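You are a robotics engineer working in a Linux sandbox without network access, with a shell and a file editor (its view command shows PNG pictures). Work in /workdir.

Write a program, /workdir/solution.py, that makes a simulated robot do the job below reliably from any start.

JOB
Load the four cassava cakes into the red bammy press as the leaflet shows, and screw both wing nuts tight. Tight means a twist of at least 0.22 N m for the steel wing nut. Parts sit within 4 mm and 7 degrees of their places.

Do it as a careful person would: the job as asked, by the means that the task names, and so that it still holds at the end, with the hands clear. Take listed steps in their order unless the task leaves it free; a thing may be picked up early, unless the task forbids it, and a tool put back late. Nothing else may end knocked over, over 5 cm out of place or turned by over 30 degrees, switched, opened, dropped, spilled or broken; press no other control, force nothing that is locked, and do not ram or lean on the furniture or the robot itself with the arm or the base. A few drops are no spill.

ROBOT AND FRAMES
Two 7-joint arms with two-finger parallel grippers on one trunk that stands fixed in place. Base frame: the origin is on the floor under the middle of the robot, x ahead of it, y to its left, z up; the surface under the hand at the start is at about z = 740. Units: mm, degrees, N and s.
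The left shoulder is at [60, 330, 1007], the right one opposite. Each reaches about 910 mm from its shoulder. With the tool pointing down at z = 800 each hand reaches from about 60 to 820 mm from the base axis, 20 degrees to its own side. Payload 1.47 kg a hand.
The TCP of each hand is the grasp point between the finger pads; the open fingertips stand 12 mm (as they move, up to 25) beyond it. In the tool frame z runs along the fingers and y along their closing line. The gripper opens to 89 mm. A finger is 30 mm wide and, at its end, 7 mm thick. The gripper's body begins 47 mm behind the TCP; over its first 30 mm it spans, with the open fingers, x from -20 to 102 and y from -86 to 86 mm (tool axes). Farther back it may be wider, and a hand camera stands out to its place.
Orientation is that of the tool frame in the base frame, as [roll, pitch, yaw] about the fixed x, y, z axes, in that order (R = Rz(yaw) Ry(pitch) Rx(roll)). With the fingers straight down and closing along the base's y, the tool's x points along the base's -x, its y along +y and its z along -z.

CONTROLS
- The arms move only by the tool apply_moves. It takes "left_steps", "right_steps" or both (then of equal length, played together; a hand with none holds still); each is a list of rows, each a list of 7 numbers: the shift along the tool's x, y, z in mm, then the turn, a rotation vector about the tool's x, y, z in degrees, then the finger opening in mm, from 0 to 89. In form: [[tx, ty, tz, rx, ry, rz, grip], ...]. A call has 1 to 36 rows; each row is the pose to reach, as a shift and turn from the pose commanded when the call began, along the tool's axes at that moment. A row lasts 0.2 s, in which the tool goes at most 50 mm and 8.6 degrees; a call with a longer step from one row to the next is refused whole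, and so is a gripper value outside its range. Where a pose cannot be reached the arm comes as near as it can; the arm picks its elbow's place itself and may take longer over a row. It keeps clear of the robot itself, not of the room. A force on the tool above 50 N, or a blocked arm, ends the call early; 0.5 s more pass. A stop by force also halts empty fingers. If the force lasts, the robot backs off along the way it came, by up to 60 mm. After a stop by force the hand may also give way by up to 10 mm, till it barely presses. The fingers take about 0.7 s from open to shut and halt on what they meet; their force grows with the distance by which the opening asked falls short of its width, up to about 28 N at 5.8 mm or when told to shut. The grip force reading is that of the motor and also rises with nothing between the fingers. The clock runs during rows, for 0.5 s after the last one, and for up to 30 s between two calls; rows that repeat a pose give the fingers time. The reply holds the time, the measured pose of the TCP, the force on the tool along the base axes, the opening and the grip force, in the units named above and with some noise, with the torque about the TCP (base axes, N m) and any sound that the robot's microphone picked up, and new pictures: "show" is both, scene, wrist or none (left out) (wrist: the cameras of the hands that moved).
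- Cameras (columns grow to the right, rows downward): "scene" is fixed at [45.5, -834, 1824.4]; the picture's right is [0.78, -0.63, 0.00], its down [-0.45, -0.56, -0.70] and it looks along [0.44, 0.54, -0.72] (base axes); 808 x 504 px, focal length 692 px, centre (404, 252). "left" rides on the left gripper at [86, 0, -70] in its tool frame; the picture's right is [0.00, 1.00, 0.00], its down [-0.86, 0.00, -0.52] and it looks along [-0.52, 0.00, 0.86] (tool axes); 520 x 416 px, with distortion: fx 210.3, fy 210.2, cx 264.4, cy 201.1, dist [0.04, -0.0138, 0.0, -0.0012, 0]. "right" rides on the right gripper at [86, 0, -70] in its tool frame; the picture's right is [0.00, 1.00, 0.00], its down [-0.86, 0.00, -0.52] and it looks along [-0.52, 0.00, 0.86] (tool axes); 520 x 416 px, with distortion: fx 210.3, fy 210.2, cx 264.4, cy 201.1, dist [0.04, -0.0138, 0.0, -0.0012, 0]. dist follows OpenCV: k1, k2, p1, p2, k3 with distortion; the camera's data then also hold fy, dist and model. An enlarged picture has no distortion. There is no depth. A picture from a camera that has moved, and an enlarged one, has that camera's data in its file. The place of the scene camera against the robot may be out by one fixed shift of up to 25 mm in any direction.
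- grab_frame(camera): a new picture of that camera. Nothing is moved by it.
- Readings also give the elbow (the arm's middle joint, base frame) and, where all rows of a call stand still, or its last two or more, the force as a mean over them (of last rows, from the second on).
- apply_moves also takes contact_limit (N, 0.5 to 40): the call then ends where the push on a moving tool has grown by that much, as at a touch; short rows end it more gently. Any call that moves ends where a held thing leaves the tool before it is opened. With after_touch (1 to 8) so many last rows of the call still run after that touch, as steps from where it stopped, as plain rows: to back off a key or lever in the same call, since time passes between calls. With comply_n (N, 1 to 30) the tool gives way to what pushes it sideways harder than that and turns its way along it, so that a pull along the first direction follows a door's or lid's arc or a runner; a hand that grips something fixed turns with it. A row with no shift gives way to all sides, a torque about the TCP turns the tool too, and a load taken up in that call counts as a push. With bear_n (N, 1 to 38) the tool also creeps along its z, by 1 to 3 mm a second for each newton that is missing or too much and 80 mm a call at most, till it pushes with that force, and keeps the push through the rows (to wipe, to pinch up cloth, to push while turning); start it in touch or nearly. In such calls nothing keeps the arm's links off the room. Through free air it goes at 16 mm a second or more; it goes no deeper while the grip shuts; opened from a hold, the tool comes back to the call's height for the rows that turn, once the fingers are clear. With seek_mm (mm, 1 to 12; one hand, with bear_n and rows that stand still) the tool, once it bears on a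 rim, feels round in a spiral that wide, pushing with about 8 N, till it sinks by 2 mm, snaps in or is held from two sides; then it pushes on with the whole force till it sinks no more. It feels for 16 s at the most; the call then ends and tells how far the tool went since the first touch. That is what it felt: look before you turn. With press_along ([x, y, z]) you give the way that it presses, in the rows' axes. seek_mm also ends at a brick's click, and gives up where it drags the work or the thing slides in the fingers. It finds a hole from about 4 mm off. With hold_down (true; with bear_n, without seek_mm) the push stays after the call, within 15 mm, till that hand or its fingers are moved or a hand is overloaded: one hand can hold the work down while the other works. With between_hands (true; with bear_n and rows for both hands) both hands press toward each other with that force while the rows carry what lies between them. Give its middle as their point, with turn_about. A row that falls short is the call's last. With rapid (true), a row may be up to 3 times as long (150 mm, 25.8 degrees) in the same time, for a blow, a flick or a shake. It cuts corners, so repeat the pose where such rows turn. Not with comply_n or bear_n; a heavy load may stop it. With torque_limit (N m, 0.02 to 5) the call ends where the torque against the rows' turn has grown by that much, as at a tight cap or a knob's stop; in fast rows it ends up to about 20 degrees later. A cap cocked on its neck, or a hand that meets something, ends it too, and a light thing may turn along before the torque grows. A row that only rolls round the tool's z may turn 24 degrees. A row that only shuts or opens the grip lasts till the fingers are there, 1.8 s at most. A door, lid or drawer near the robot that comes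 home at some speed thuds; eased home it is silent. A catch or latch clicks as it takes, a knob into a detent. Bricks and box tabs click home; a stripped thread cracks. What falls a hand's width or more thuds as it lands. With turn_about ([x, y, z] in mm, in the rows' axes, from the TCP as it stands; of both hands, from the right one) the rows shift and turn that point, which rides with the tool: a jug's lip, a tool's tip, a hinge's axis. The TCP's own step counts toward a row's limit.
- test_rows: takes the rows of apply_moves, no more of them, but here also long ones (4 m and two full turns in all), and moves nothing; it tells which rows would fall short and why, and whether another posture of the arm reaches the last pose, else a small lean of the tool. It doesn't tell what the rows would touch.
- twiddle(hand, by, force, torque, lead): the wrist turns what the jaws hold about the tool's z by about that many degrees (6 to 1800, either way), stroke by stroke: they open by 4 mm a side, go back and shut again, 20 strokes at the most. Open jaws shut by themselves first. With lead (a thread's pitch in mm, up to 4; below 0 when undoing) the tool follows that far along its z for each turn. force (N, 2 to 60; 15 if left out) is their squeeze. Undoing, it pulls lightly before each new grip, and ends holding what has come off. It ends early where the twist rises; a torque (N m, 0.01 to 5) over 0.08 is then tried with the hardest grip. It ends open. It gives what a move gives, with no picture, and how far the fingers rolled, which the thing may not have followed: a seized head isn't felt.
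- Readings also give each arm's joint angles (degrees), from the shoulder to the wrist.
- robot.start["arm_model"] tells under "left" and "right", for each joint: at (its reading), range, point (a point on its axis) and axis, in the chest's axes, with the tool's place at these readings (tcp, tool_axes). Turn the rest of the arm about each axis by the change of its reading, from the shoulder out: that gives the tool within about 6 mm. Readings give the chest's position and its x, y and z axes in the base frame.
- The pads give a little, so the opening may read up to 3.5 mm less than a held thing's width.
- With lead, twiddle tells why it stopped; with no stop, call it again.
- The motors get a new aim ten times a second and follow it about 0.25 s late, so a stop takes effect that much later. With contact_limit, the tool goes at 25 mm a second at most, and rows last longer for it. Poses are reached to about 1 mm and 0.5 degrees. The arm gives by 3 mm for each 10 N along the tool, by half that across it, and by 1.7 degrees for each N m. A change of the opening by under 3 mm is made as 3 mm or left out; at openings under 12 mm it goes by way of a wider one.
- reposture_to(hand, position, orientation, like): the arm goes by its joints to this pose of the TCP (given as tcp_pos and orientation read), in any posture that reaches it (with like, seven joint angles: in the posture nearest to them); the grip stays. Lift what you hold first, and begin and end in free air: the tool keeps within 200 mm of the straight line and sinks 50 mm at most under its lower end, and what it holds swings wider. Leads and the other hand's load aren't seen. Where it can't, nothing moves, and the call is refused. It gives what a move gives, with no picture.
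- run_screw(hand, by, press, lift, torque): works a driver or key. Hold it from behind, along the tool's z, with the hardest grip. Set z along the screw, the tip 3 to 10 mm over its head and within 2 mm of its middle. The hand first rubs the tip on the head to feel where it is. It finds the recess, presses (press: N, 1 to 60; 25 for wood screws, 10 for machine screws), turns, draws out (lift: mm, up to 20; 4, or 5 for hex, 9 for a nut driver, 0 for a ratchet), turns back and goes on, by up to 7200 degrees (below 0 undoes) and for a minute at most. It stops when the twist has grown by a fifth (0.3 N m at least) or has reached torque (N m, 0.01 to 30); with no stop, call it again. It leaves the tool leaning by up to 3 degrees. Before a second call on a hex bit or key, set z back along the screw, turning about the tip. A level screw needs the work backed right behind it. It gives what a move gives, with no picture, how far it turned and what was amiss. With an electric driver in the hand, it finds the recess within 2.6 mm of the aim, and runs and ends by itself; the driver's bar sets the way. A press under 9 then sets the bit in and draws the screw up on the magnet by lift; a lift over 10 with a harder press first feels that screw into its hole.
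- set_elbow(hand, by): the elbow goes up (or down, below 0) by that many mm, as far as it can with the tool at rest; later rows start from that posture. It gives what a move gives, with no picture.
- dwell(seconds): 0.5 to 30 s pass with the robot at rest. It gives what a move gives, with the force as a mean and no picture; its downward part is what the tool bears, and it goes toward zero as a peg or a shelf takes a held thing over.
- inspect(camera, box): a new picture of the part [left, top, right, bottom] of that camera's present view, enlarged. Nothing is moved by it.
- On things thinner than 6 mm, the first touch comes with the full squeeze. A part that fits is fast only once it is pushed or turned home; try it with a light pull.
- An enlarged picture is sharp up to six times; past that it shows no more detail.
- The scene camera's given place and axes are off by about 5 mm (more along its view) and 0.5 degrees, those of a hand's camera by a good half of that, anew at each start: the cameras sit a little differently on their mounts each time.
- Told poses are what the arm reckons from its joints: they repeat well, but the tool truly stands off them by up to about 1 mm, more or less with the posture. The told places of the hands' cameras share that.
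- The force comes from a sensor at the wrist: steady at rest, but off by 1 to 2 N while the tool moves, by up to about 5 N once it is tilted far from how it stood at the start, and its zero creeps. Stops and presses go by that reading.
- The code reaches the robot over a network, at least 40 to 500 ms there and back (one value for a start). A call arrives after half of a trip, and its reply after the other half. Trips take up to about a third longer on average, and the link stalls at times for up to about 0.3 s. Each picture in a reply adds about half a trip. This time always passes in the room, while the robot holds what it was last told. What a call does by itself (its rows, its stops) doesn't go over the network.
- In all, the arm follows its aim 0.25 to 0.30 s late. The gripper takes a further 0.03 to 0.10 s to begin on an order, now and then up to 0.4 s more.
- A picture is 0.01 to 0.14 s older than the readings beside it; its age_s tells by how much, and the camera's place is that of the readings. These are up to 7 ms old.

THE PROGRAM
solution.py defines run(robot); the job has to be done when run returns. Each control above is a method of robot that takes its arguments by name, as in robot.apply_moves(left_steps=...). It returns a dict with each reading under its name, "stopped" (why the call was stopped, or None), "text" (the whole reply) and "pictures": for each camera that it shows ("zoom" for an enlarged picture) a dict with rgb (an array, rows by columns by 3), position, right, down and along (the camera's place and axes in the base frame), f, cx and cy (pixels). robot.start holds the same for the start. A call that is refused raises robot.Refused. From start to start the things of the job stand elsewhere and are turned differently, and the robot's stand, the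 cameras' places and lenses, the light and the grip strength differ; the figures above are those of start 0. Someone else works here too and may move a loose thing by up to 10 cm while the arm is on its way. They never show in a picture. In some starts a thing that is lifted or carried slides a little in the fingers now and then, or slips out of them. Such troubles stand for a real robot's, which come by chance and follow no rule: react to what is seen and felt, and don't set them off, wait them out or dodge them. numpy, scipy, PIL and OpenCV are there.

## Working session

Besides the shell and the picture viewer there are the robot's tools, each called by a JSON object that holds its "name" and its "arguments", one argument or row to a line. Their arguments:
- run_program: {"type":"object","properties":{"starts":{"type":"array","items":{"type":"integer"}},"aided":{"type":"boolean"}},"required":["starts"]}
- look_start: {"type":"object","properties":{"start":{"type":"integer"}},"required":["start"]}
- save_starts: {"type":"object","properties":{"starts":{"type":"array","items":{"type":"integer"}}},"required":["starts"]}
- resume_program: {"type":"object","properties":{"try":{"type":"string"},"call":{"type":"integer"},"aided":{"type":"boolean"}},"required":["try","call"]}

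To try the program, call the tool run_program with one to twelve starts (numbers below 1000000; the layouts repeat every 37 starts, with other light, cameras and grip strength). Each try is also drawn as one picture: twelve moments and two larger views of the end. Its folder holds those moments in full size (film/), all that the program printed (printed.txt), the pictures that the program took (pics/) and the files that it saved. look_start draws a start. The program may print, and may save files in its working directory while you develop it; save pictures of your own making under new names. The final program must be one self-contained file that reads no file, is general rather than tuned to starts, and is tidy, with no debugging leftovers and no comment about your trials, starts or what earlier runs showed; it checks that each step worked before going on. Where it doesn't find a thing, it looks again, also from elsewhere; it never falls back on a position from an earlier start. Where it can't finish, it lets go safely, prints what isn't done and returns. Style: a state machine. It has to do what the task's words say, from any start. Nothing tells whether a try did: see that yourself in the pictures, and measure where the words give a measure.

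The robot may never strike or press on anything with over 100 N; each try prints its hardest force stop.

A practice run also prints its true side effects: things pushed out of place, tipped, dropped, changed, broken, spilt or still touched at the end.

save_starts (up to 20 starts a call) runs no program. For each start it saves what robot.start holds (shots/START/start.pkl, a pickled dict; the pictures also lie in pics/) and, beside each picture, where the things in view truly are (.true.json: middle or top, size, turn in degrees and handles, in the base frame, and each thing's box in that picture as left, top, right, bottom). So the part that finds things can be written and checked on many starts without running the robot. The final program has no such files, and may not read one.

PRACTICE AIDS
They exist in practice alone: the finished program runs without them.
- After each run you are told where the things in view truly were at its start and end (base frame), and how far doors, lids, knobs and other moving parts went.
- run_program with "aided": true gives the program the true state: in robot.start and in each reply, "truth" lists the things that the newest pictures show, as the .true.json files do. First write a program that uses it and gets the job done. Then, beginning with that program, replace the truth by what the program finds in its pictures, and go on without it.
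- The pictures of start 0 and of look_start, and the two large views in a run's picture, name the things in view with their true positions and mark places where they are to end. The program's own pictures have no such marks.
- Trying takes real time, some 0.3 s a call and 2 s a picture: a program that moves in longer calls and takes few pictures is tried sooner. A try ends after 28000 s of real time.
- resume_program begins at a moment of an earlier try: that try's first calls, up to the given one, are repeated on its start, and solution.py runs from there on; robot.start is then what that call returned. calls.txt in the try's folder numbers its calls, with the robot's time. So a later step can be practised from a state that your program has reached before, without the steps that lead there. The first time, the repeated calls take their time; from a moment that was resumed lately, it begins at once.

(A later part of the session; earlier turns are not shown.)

View /tmp/m.png

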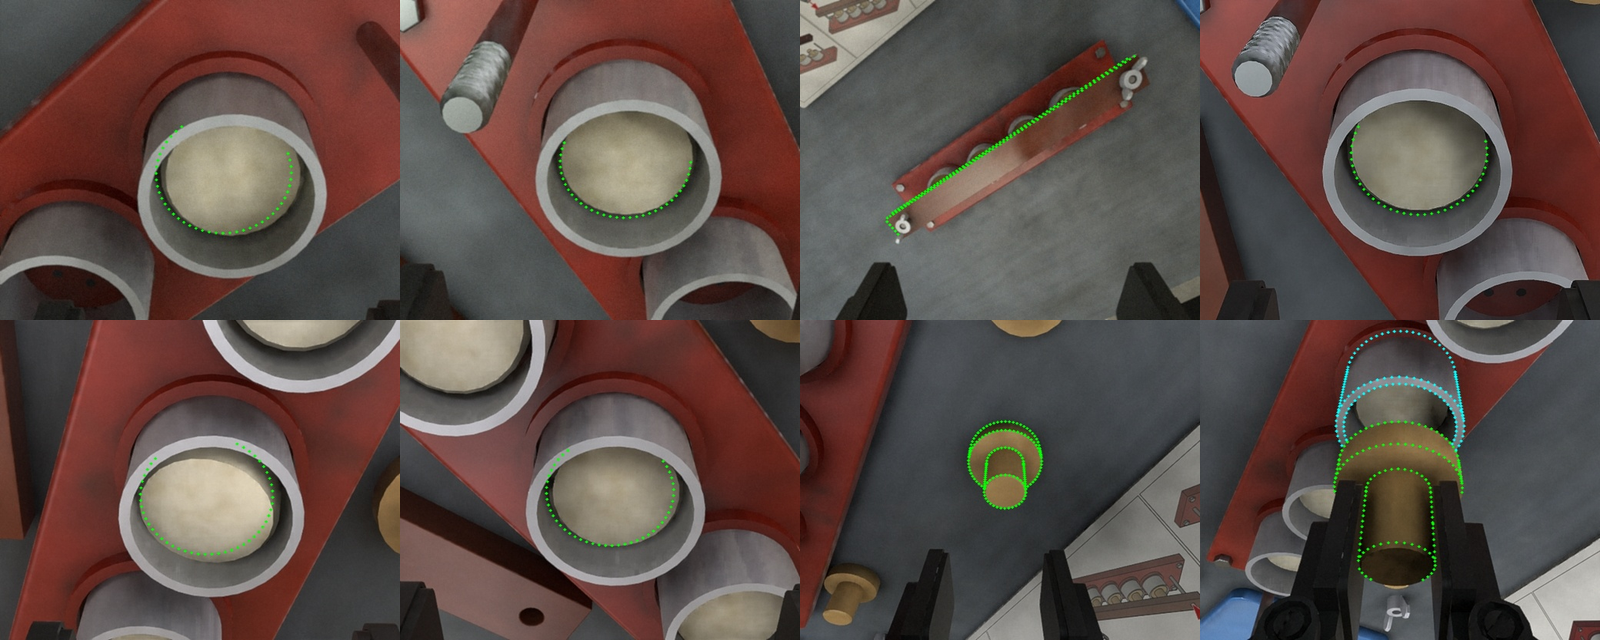

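```bash
cd /workdir; ls; ls src dev; wc src/*
```

```text
dev
pics
runs
shots
solution.py
src
start0
tmp_a.py
tmp_b.py
view
dev:
__pycache__
base.py
devsol.py
dimfit.py
drawworld.py
ed.py
fix11.npy
fix11b.npy
harness.py
kin.py
lg.sh
lib.py
mont.py
plantest.py
press.pkl
res.sh
sets.py
sm.sh
survey_collect.py
tr.py
vis.py

src:
a_head.py
b_shapes.py
c_view.py
d_world.py
e_hand.py
f_plan.py
g_job.py
  132   466  3780 src/a_head.py
  205  1313  9821 src/b_shapes.py
  168  1072  9135 src/c_view.py
  353  2342 19207 src/d_world.py
  263  1557 13630 src/e_hand.py
  266  1824 14881 src/f_plan.py
  467  2578 24035 src/g_job.py
 1854 11152 94489 total
```

```bash
cd /workdir; cat src/a_head.py src/b_shapes.py src/c_view.py
```

```text
"""Loads four cassava cakes into the bammy press and screws both wing nuts tight.

The order is the leaflet's: rings, cakes, plungers, bar, wing nuts. Every part is found
with the hand cameras by fitting its outline, measured again in the fingers, lowered under
a force limit and checked before the next one is fetched. Units are mm, degrees and N.
"""
from collections import namedtuple
from functools import lru_cache
from itertools import product

import cv2
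import numpy as np
from scipy.optimize import least_squares, linear_sum_assignment
from scipy.spatial.transform import Rotation

UP = np.array([0.0, 0.0, 1.0])
TABLE = 740.0

# The press: heights in the base frame, places along its long axis.
PLATE_TOP, RIM_TOP, STUD_TOP = 760.0, 767.0, 849.5
PLATE_HALF = (178.0, 48.0)
SEATS = (-99.0, -33.0, 33.0, 99.0)
STUDS = (-153.0, 153.0)
DRAIN_RADIUS = 12.0
THREAD_PITCH = 1.25

# The leaflet stands on its lower edge and leans back.
LEAFLET_WIDTH, LEAFLET_DEPTH, LEAFLET_HEIGHT = 420.0, 193.0, 265.0
TRAY_HALF, TRAY_FLOOR, TRAY_TOP = 90.0, 744.0, 752.0

# The hand: half the width of a pad, and its camera in the tool frame.
PAD_HALF = 16.0
CAMERA_PLACE = np.array([86.0, 0.0, -70.0])
CAMERA_AXES = np.array([[0.0, 1.0, 0.0], [-0.856, 0.0, -0.517], [-0.517, 0.0, 0.856]]).T
CAMERA_FOCAL, CAMERA_CENTRE, CAMERA_SIZE = 212.0, np.array([262.0, 204.0]), np.array([520, 416])


# ---------------------------------------------------------------- geometry

def unit(v):
    v = np.asarray(v, float)
    return v / (np.linalg.norm(v, axis=-1, keepdims=True) + 1e-12)


def wrap(angle):
    return (angle + 180.0) % 360.0 - 180.0


def turn(vector):
    """Rotation matrix of a rotation vector in degrees."""
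    return Rotation.from_rotvec(vector, degrees=True).as_matrix()


def turn_vector(matrix):
    return Rotation.from_matrix(matrix).as_rotvec(degrees=True)


def about_z(angle):
    return turn(np.multiply.outer(angle, UP))


def heading(v):
    return np.degrees(np.arctan2(v[..., 1], v[..., 0]))


def toward(angle):
    a = np.radians(angle)
    return np.stack([np.cos(a), np.sin(a), np.zeros_like(a)], -1)


def angle_between(a, b):
    return np.degrees(np.arccos(np.clip((unit(a) * unit(b)).sum(-1), -1, 1)))


def dot(a, b):
    return (a * b).sum(-1)


def flat_norm(v):
    return np.hypot(v[..., 0], v[..., 1])


def flat_distance(a, b):
    return float(np.hypot(a[0] - b[0], a[1] - b[1]))


def disc(radius, step):
    """Level shifts on a square grid, up to the radius."""
    line = np.arange(-int(radius / step), int(radius / step) + 1) * step
    grid = np.stack(np.meshgrid(line, line, 0.0), -1).reshape(-1, 3)
    return grid[flat_norm(grid) <= radius]


class Pose:
    """A frame: its origin p and its axes, the columns of R."""

    def __init__(self, p, R=None):
        self.p = np.array(p, float)
        self.R = np.eye(3) if R is None else np.array(R, float)

    def __call__(self, points):
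        return np.asarray(points, float) @ self.R.T + self.p

    def __matmul__(self, other):
        return Pose(self(other.p), self.R @ other.R)

    def local(self, points):
        return (np.asarray(points, float) - self.p) @ self.R

    def inverse(self):
        return Pose(-self.p @ self.R, self.R.T)

    def shifted(self, by):
        return Pose(self.p + by, self.R)

    def raised(self, by):
        return self.shifted(by * UP)

    def turned(self, R, about):
        return Pose(about + R @ (self.p - about), R @ self.R)

    def gap(self, other):
        """Distance and angle to another pose."""
        return np.linalg.norm(other.p - self.p), np.linalg.norm(turn_vector(self.R.T @ other.R))

    @property
    def axis(self):
        return self.R[:, 2]

    @property
    def lean(self):
        return angle_between(self.axis, UP)


# ---------------------------------------------------------------- shapes of the parts

def prism(corners, low, high, axes=(0, 1, 2)):
    """A convex polygon (counterclockwise) drawn out from low to high, as (planes, corners)."""
    corners = np.array(corners, float)
    along = unit(np.roll(corners, -1, 0) - corners)
    out = np.c_[along[:, 1], -along[:, 0]]
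    normals = np.vstack([np.c_[out, np.zeros(len(out))], UP, -UP])
    offsets = np.r_[(out * corners).sum(1), high, -low]
    points = np.vstack([np.c_[corners, np.full(len(corners), h)] for h in (low, high)])
    order = np.argsort(axes)
    return (normals[:, order], offsets), points[:, order]


def block(x, y, z):
    return prism([(x[0], y[0]), (x[1], y[0]), (x[1], y[1]), (x[0], y[1])], *z)


def drum(radius, low, high, x=0.0, y=0.0):
    return prism(toward(np.arange(0.0, 360.0, 15.0))[:, :2] * radius + (x, y), low, high)


def circle(radius, height, x=0.0):
    angles = np.linspace(0, 360, int(np.clip(radius * 3, 20, 60)), endpoint=False)
    return toward(angles) * radius + (x, 0, height), toward(angles + 90)


def segment(a, b, spacing=1.5):
    a, b = np.array(a, float), np.array(b, float)
    count = max(1, int(np.linalg.norm(b - a) / spacing))
    share = (np.arange(count)[:, None] + 0.5) / count
    return a + (b - a) * share, np.tile(unit(b - a), (count, 1))


class Shape:
    """A thing's convex pieces and the edges that a camera sees; z is its axis, its foot at z = 0."""

    def __init__(self, solids, edges=(), walls=(), bore=0.0):
        self.solids, self.walls, self.bore = solids, walls, bore
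        self.edges = list(edges)
        self.corners = np.vstack([s[1] for s in solids])
        self.low, self.high = self.corners.min(0), self.corners.max(0)
        self.middle = (self.low + self.high) / 2
        self.size = np.linalg.norm(self.corners - self.middle, axis=1).max()

    def hides(self, points, eye):
        """Which points lie behind or inside it, seen from the eye (all in its own frame)."""
        result, rays = np.zeros(len(points), bool), eye - points
        for (normals, offsets), _ in self.solids:
            room, rate = offsets - 0.3 - points @ normals.T, rays @ normals.T
            reach = room / np.where(np.abs(rate) < 1e-9, 1e-9, rate)
            result |= np.where(rate < 0, reach, 0).max(1).clip(0) < np.where(rate >= 0, reach, 1).min(1).clip(max=1)
        if self.bore:
            shares = [np.clip((z - points[:, 2:]) / (rays[:, 2:] + 1e-9), 0, 1) for z in (0, self.high[2])]
            result &= np.maximum(*[flat_norm(points + share * rays) for share in shares]) > self.bore + 0.1
        return result

    def outline(self, pose, eye, screens=()):
        """Edge points and their tangents in its own frame, without those that are hidden."""
        here, edges = pose.local(eye), list(self.edges)
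        for radius, low, high in self.walls:
            span = np.degrees(np.arccos(min(1.0, radius / (flat_norm(here) + 1e-6))))
            for side in (-span, span):
                foot = toward(heading(here) + side) * radius
                edges.append(segment(foot + low * UP, foot + high * UP, 2.0))
        points, tangents = (np.vstack(column) for column in zip(*edges))
        seen = ~self.hides(points, here)
        for shape, place in screens:
            seen[seen] = ~shape.hides(place.local(pose(points[seen])), place.local(eye))
        return points[seen], tangents[seen]

    def distance(self, points, limit):
        """Distance of points in the thing's frame from it, up to the limit; never too long."""
        result = np.full(len(points), float(limit))
        for (normals, offsets), corners in self.solids:
            near = ((points > corners.min(0) - limit) & (points < corners.max(0) + limit)).all(1)
            result[near] = np.minimum(result[near], (points[near] @ normals.T - offsets).max(1, initial=-99))
        return result

    def resting(self, R, at, floor=TABLE):
        """The pose with these axes whose middle is over `at` and which touches the floor."""
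        middle = R @ self.middle
        return Pose([at[0] - middle[0], at[1] - middle[1], floor - (self.corners @ R[2]).min()], R)


def nut_shape():
    wing = np.array([(8.0, 1.0), (12.7, 2.3), (19.75, 13.0), (19.75, 20.0), (17.0, 22.8),
                     (13.3, 21.8), (8.0, 10.3)])
    solids = [drum(9.0, 0, 12)]
    edges = [circle(r, h) for r in (9.0, 4.25) for h in (0, 12)]
    for side in (1, -1):
        corners = (wing * (side, 1))[::side]
        solids.append(prism(corners, -2.2, 2.2, axes=(0, 2, 1)))
        edges += [segment((a[0], y, a[1]), (b[0], y, b[1]))
                  for a, b in zip(corners, corners[1:]) for y in (-2.05, 2.05)]
    return Shape(solids, edges, [(9.0, 0, 12)])


def cake_shape(squeeze=1.0):
    """A cake; between the fingers it is narrower along its y."""
    scale, outline = np.array([1.0, squeeze, 1.0]), toward(np.arange(0.0, 360.0, 15.0))
    solids = [prism((outline * radius * scale)[:, :2], low, 22 - low) for radius, low in ((21, 1.5), (19.5, 0))]
    circles = (circle(19.45, 22), circle(19.45, 0), circle(20.9, 1.5))
    return Shape(solids, [(points * scale, unit(tangents * scale)) for points, tangents in circles],
                 [(20.9, 1.5, 20.5)] if squeeze == 1 else ())


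def bar_shape():
    edges = rectangle(172, 17, 0, 1, 5.0) + rectangle(172, 17, 18, 1, 5.0) + [circle(5.0, 18, x) for x in STUDS]
    return Shape([block((-172, 172), (-17, 17), (0, 18))], edges)


def rectangle(x, y, z, corner, spacing=6.0):
    """The straight parts of a level rectangle with round corners."""
    return ([segment((corner - x, side * y, z), (x - corner, side * y, z), spacing) for side in (1, -1)]
            + [segment((side * x, corner - y, z), (side * x, y - corner, z), spacing) for side in (1, -1)])


def press_shape():
    (x, y), plate, rim, tip = PLATE_HALF, PLATE_TOP - TABLE, RIM_TOP - TABLE, STUD_TOP - TABLE
    solids = [block((-x, x), (-y, y), (0, plate))]
    solids += [drum(30.5, plate, rim, seat) for seat in SEATS] + [drum(4.0, plate, tip, stud) for stud in STUDS]
    solids += [drum(7.5, plate, plate + 5, 165 * i, 36 * j) for i in (1, -1) for j in (1, -1)]
    return Shape(solids, [circle(r, rim, seat) for seat in SEATS for r in (26.25, 30.45)])


def tray_shape():
    half, top = TRAY_HALF, TRAY_TOP - TABLE
    whole = (-half, half)
    solids = [block(whole, whole, (0, TRAY_FLOOR - TABLE))]
    for wall in ((-half, 5 - half), (half - 5, half)):
        solids += [block(wall, whole, (0, top)), block(whole, wall, (0, top))]
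    return Shape(solids, rectangle(half, half, top - 1, 15))


def leaflet_shape():
    """The origin is the middle of its lower edge; y points to its back."""
    half = LEAFLET_WIDTH / 2
    top = np.array([0, LEAFLET_DEPTH / 2, LEAFLET_HEIGHT])
    solid = prism([(0, 0), (LEAFLET_DEPTH, 0), top[1:]], -half, half, axes=(1, 2, 0))
    ends = [np.array([x, 0, 1.0]) for x in (-half, half)]
    return Shape([solid], [segment(*ends, 8.0)] + [segment(end, end + top / 3, 4.0) for end in ends])


SHAPES = {
    "press": press_shape(),
    "tray": tray_shape(),
    "leaflet": leaflet_shape(),
    "ring": Shape([drum(25.5, 0, 36)], [circle(r, h) for r in (25.4, 22.4) for h in (0, 36)],
                  [(25.4, 0, 36)], bore=22.5),
    "cake": cake_shape(),
    "squeezed cake": cake_shape(0.91),
    "cake top": Shape([drum(19.5, 0, 22)], [circle(19.45, 22)]),
    "plunger": Shape([drum(21.5, 0, 11), drum(11.0, 11, 38.7), drum(10.0, 11, 40)],
                     [circle(21.5, 11), circle(21.5, 0), circle(10.9, 11), circle(10.9, 38.7)],
                     [(21.5, 0, 11), (10.9, 11, 38)]),
    "bar": bar_shape(),
    "bar end": Shape([block((-172, 172), (-17, 17), (0, 18))], [circle(5.0, 18, x) for x in STUDS]),
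    "nut": nut_shape(),
    "seat": Shape([drum(30.5, -7, 0)], [circle(r, 0) for r in (26.25, 30.45)]),
    "stud": Shape([drum(4.0, -89, -1), drum(3.0, -1, 0)], [circle(3.0, 0)], [(4.0, -70, -2)]),
}


def fingertip(opening):
    """How far the fingertips stand beyond the TCP; the linkage lengthens as it shuts."""
    return float(np.sqrt(55.0 ** 2 - (opening / 2 - 9.0) ** 2) - 29.7)


def finger_solids(opening):
    """Pads, ribs and linkage in the tool frame."""
    tip, half = fingertip(opening), opening / 2
    pieces = ((PAD_HALF, 7, 0, 41), (8, 13, 7, 41), (12, 27, 41, 55), (16, max(46, 70 - half), 55, 90))
    return [block((-width, width), sorted((side * half, side * (half + out))), (tip - back, tip - front))
            for side in (1, -1) for width, out, front, back in pieces]


PALM = [block((-25, 25), (-54, 54), (-150, -46))]
FITTINGS = [block((74, 110), (-14, 14), (-101, -66)), block((-57, 90), (-22, 22), (-150, -82)),
            block((-38, 38), (-54, 54), (-150, -77))]
WRIST = [block((-40, 40), (-40, 40), (-190, -150)), block((-60, 60), (-60, 60), (-300, -190))]


def skin(solids, spacing):
    """Points all over the faces of the boxes round these solids."""
    points = []
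    for _, corners in solids:
        low, high = corners.min(0), corners.max(0)
        lines = [np.linspace(a, b, int(np.ceil((b - a) / spacing)) + 1) for a, b in zip(low, high)]
        grid = np.stack(np.meshgrid(*lines), -1).reshape(-1, 3)
        points.append(grid[(np.isclose(grid, low) | np.isclose(grid, high)).any(1)])
    return np.vstack(points)


@lru_cache(maxsize=None)
def hand_points(opening):
    """Points on the hand in the tool frame, and the room that each needs besides."""
    fingers = finger_solids(opening)
    groups = ((skin(fingers[:2] + fingers[4:6], 7), 0), (skin(fingers[2:4] + fingers[6:], 12), 3),
              (skin(PALM + FITTINGS, 17), 5), (skin(WRIST, 30), 14))
    return np.vstack([g[0] for g in groups]), np.concatenate([np.full(len(g[0]), g[1]) for g in groups])




# ---------------------------------------------------------------- pictures

Fit = namedtuple("Fit", "pose quality count")

# How far a fit may move a thing: along x, y, z (mm) and about them (degrees).
SLIDING = (20, 20, 0.01, 0.01, 0.01, 0.01)
ON_THE_FLAT = (20, 20, 0.01, 0.01, 0.01, 20)
FREELY = (20, 20, 20, 20, 20, 20)


class View:
    """An enlarged hand camera picture: a pinhole camera with its image."""

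    def __init__(self, picture, correction=np.zeros(6), screens=()):
        self.picture, self.rgb, self.screens = picture, picture["rgb"], list(screens)
        left, _, right = np.linalg.svd(np.array([picture[k] for k in ("right", "down", "along")]).T)
        self.told = Pose(picture["position"], left @ right)
        self.focal = float(picture["f"])
        self.centre = np.array([picture["cx"], picture["cy"]]) - 0.5
        self.limits = np.array(self.rgb.shape[1::-1])
        self.correct(correction)
        self._fields = {}

    def correct(self, correction):
        self.camera = self.told @ Pose(correction[:3], turn(correction[3:]))
        self.eye = self.camera.p
        return self

    def project(self, points):
        q = self.camera.local(points)
        return q[..., :2] / np.maximum(q[..., 2:], 1.0) * self.focal + self.centre

    def lift(self, pixels, z):
        """Where the rays through these pixels meet the level z."""
        x = (np.asarray(pixels, float) - self.centre) / self.focal
        rays = np.concatenate([x, np.ones(x.shape[:-1] + (1,))], -1) @ self.camera.R.T
        return self.eye + rays * ((z - self.eye[2]) / np.minimum(rays[..., 2:], -1e-3))

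    def contains(self, pixels, margin=2):
        return ((pixels >= margin) & (pixels < self.limits - 1 - margin)).all(-1)

    def scale(self, point):
        """Pixels per mm at this point."""
        return self.focal / max(self.camera.local(point)[2], 30.0)

    def sample(self, image, pixels):
        pixels = np.clip(pixels, -9999, 9999).astype(np.float32)
        return cv2.remap(image, pixels[..., 0], pixels[..., 1], cv2.INTER_LINEAR)

    def cover(self, solids, pose, grow=0.0):
        """Mask of the pixels that these solids cover."""
        mask = np.zeros(self.rgb.shape[:2], np.uint8)
        for _, corners in solids:
            points = pose(corners)
            points = points[self.camera.local(points)[:, 2] > 10]
            if len(points) > 2:
                hull = cv2.convexHull(np.clip(self.project(points), -9999, 9999).round().astype(np.int32))
                cv2.fillConvexPoly(mask, hull, 1)
                cv2.polylines(mask, [hull], True, 1, min(200, 1 + int(2 * grow * self.scale(points.mean(0)))))
        return mask > 0

    def field(self, name):
        """Smoothed, white-balanced and edge images, made when first asked for."""
        if not self._fields:
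            soft = cv2.GaussianBlur(self.rgb.astype(np.float32), (0, 0), 1.0)
            tone = np.sqrt(soft + 8) * 20
            gx, gy = (cv2.Sobel(tone, cv2.CV_32F, *d, ksize=3, scale=1 / 8) for d in ((1, 0), (0, 1)))
            power = (gx * gx + gy * gy).sum(2)
            floor = max(1.5, 2.2 * float(np.sqrt(np.percentile(power, 40))))
            double = np.dstack([(gx * gx - gy * gy).sum(2), 2 * (gx * gy).sum(2)])
            colours = soft[::4, ::4].reshape(-1, 3) + 4
            saturation = np.ptp(colours, axis=1) / colours.max(1)
            grey = np.median(colours[saturation <= max(0.3, np.percentile(saturation, 5))], axis=0)
            self._fields = {"soft": soft, "colour": (soft + 4) / grey, "tone": tone, "floor": floor,
                            "edge": np.sqrt(power), "grain": double / (power + (1.5 * floor) ** 2)[..., None]}
        return self._fields[name]

    def trace(self, points, tangents):
        """Pixels and image normals of edge points."""
        pixels = self.project(points)
        along = unit(self.project(points + 0.05 * tangents) - pixels)
        return pixels, np.c_[along[:, 1], -along[:, 0]]

    def find_edges(self, pixels, normals, reach):
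        """Offset to the best edge along each normal, and whether there is one."""
        steps = np.arange(-reach - 1, reach + 1.01, 0.5)
        lines = pixels[:, None] + steps[None, :, None] * normals[:, None]
        aside = 2 * (normals[:, None, ::-1] * (1, -1))
        left, middle, right = (self.sample(self.field("tone"), lines + k * aside) for k in (-1, 0, 1))
        tone = (left + middle + right) / 3
        slope = np.linalg.norm(tone[:, 2:] - tone[:, :-2], axis=2)
        crossing = np.linalg.norm(right - left, axis=2)[:, 2:-2] / 4
        before, here, after = slope[:, :-2], slope[:, 1:-1], slope[:, 2:]
        steps, floor = steps[2:-2], 0.65 * self.field("floor")
        peaks = (here >= before) & (here >= after) & (here > floor) & (crossing < 0.55 * here)
        merit = peaks * np.minimum(here, 8 * floor) * np.exp(-(steps / reach) ** 2)
        rows, best = np.arange(len(pixels)), merit.argmax(1)
        a, b, c = before[rows, best], here[rows, best], after[rows, best]
        return steps[best] + np.clip(0.25 * (a - c) / (a - 2 * b + c - 1e-6), -0.25, 0.25), merit[rows, best] > 0

    def visible(self, shape, pose, screens=()):
        points, tangents = shape.outline(pose, self.eye, self.screens + list(screens))
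        inside = self.contains(self.project(pose(points)), 4)
        return points[inside], tangents[inside]

    def search(self, shape, poses, radius, screens, keep):
        """Slides each pose over a level disc and gives the best matches of the outline."""
        middle = poses[0](shape.middle)
        step = max(1.0, 1.3 / self.scale(middle), radius / 22)
        grain = cv2.GaussianBlur(self.field("grain"), (0, 0), 0.45 * step * self.scale(middle))
        shifts, matches = disc(radius, step), []
        for pose in poses:
            points, tangents = self.visible(shape, pose, screens)
            if len(points) < 12:
                continue
            thin = slice(None, None, 1 + len(points) // 130)
            points, tangents = pose(points[thin]), tangents[thin] @ pose.R.T
            want = doubled(self.trace(points, tangents)[1]).astype(np.float32)
            x, y, z = ((shifts @ self.camera.R).T[..., None].astype(np.float32)
                       + self.camera.local(points).T[:, None].astype(np.float32))
            columns, rows = (value / z * self.focal + float(centre) for value, centre in zip((x, y), self.centre))
            scores = cv2.remap(grain, columns, rows, cv2.INTER_LINEAR).reshape(len(shifts), -1) @ want.ravel() / len(want)
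            matches.append((scores.max(), pose.shifted(shifts[scores.argmax()])))
        return [pose for _, pose in sorted(matches, key=lambda m: -m[0])[:keep]]

    def fit(self, shape, start, freedom=ON_THE_FLAT, screens=(), frame=np.eye(3), reaches=(1.6, 1.0, 0.7)):
        """Draws the outline onto the picture's edges; freedom counts along the frame's axes."""
        middle, freedom = start(shape.middle), np.array(freedom, float)
        scale = self.scale(middle)

        def moved(x):
            R = turn(frame @ (x[3:] * freedom[3:]))
            return Pose(middle + frame @ (x[:3] * freedom[:3]) + R @ (start.p - middle), R @ start.R)

        x = np.zeros(6)
        for reach in (*reaches, None):
            pose = moved(x)
            points, tangents = self.visible(shape, pose, screens)
            if len(points) < 12:
                return Fit(pose, 0.0, 0)
            pixels, normals = self.trace(pose(points), tangents @ pose.R.T)
            offsets, good = self.find_edges(pixels, normals, max(2.0, round((reach or 0.7) * scale)))
            if reach is None or good.sum() < 8:
                return Fit(pose, float(np.mean(good & (np.abs(offsets) < max(0.9, 0.4 * scale)))), len(points))
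            edges = pixels + offsets[:, None] * normals
            noise = max(0.5, 0.2 * scale)
            for _ in range(4):
                def misses(y):
                    return ((self.project(moved(y)(points[good])) - edges[good]) * normals[good]).sum(1) / noise
                miss = misses(x)
                slopes = np.array([(misses(x + 1e-3 * e) - miss) / 1e-3 for e in np.eye(6)]).T
                weights = 0.25 / (1 + miss ** 2)
                x = x - np.linalg.solve(slopes.T @ (slopes * weights[:, None]) + np.eye(6),
                                        slopes.T @ (miss * weights) + x)

    def locate(self, shape, poses, radius, freedom=ON_THE_FLAT, screens=(), frame=np.eye(3)):
        """The best fit that starts from one of these poses, each slid by up to the radius."""
        keep, reaches = (8, (4.0, 2.5, 1.6, 1.0, 0.7)) if freedom is FREELY else (3, (1.6, 1.0, 0.7))
        fits = [self.fit(shape, pose, freedom, screens, frame, reaches)
                for pose in self.search(shape, poses, radius, screens, keep)]
        return max(fits, key=lambda f: f.quality, default=Fit(poses[0], 0.0, 0))


def doubled(normals):
    """Directions as double angles, so that an edge matches whichever side is the brighter."""
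    return np.c_[normals[:, 0] ** 2 - normals[:, 1] ** 2, 2 * normals[:, 0] * normals[:, 1]]
```

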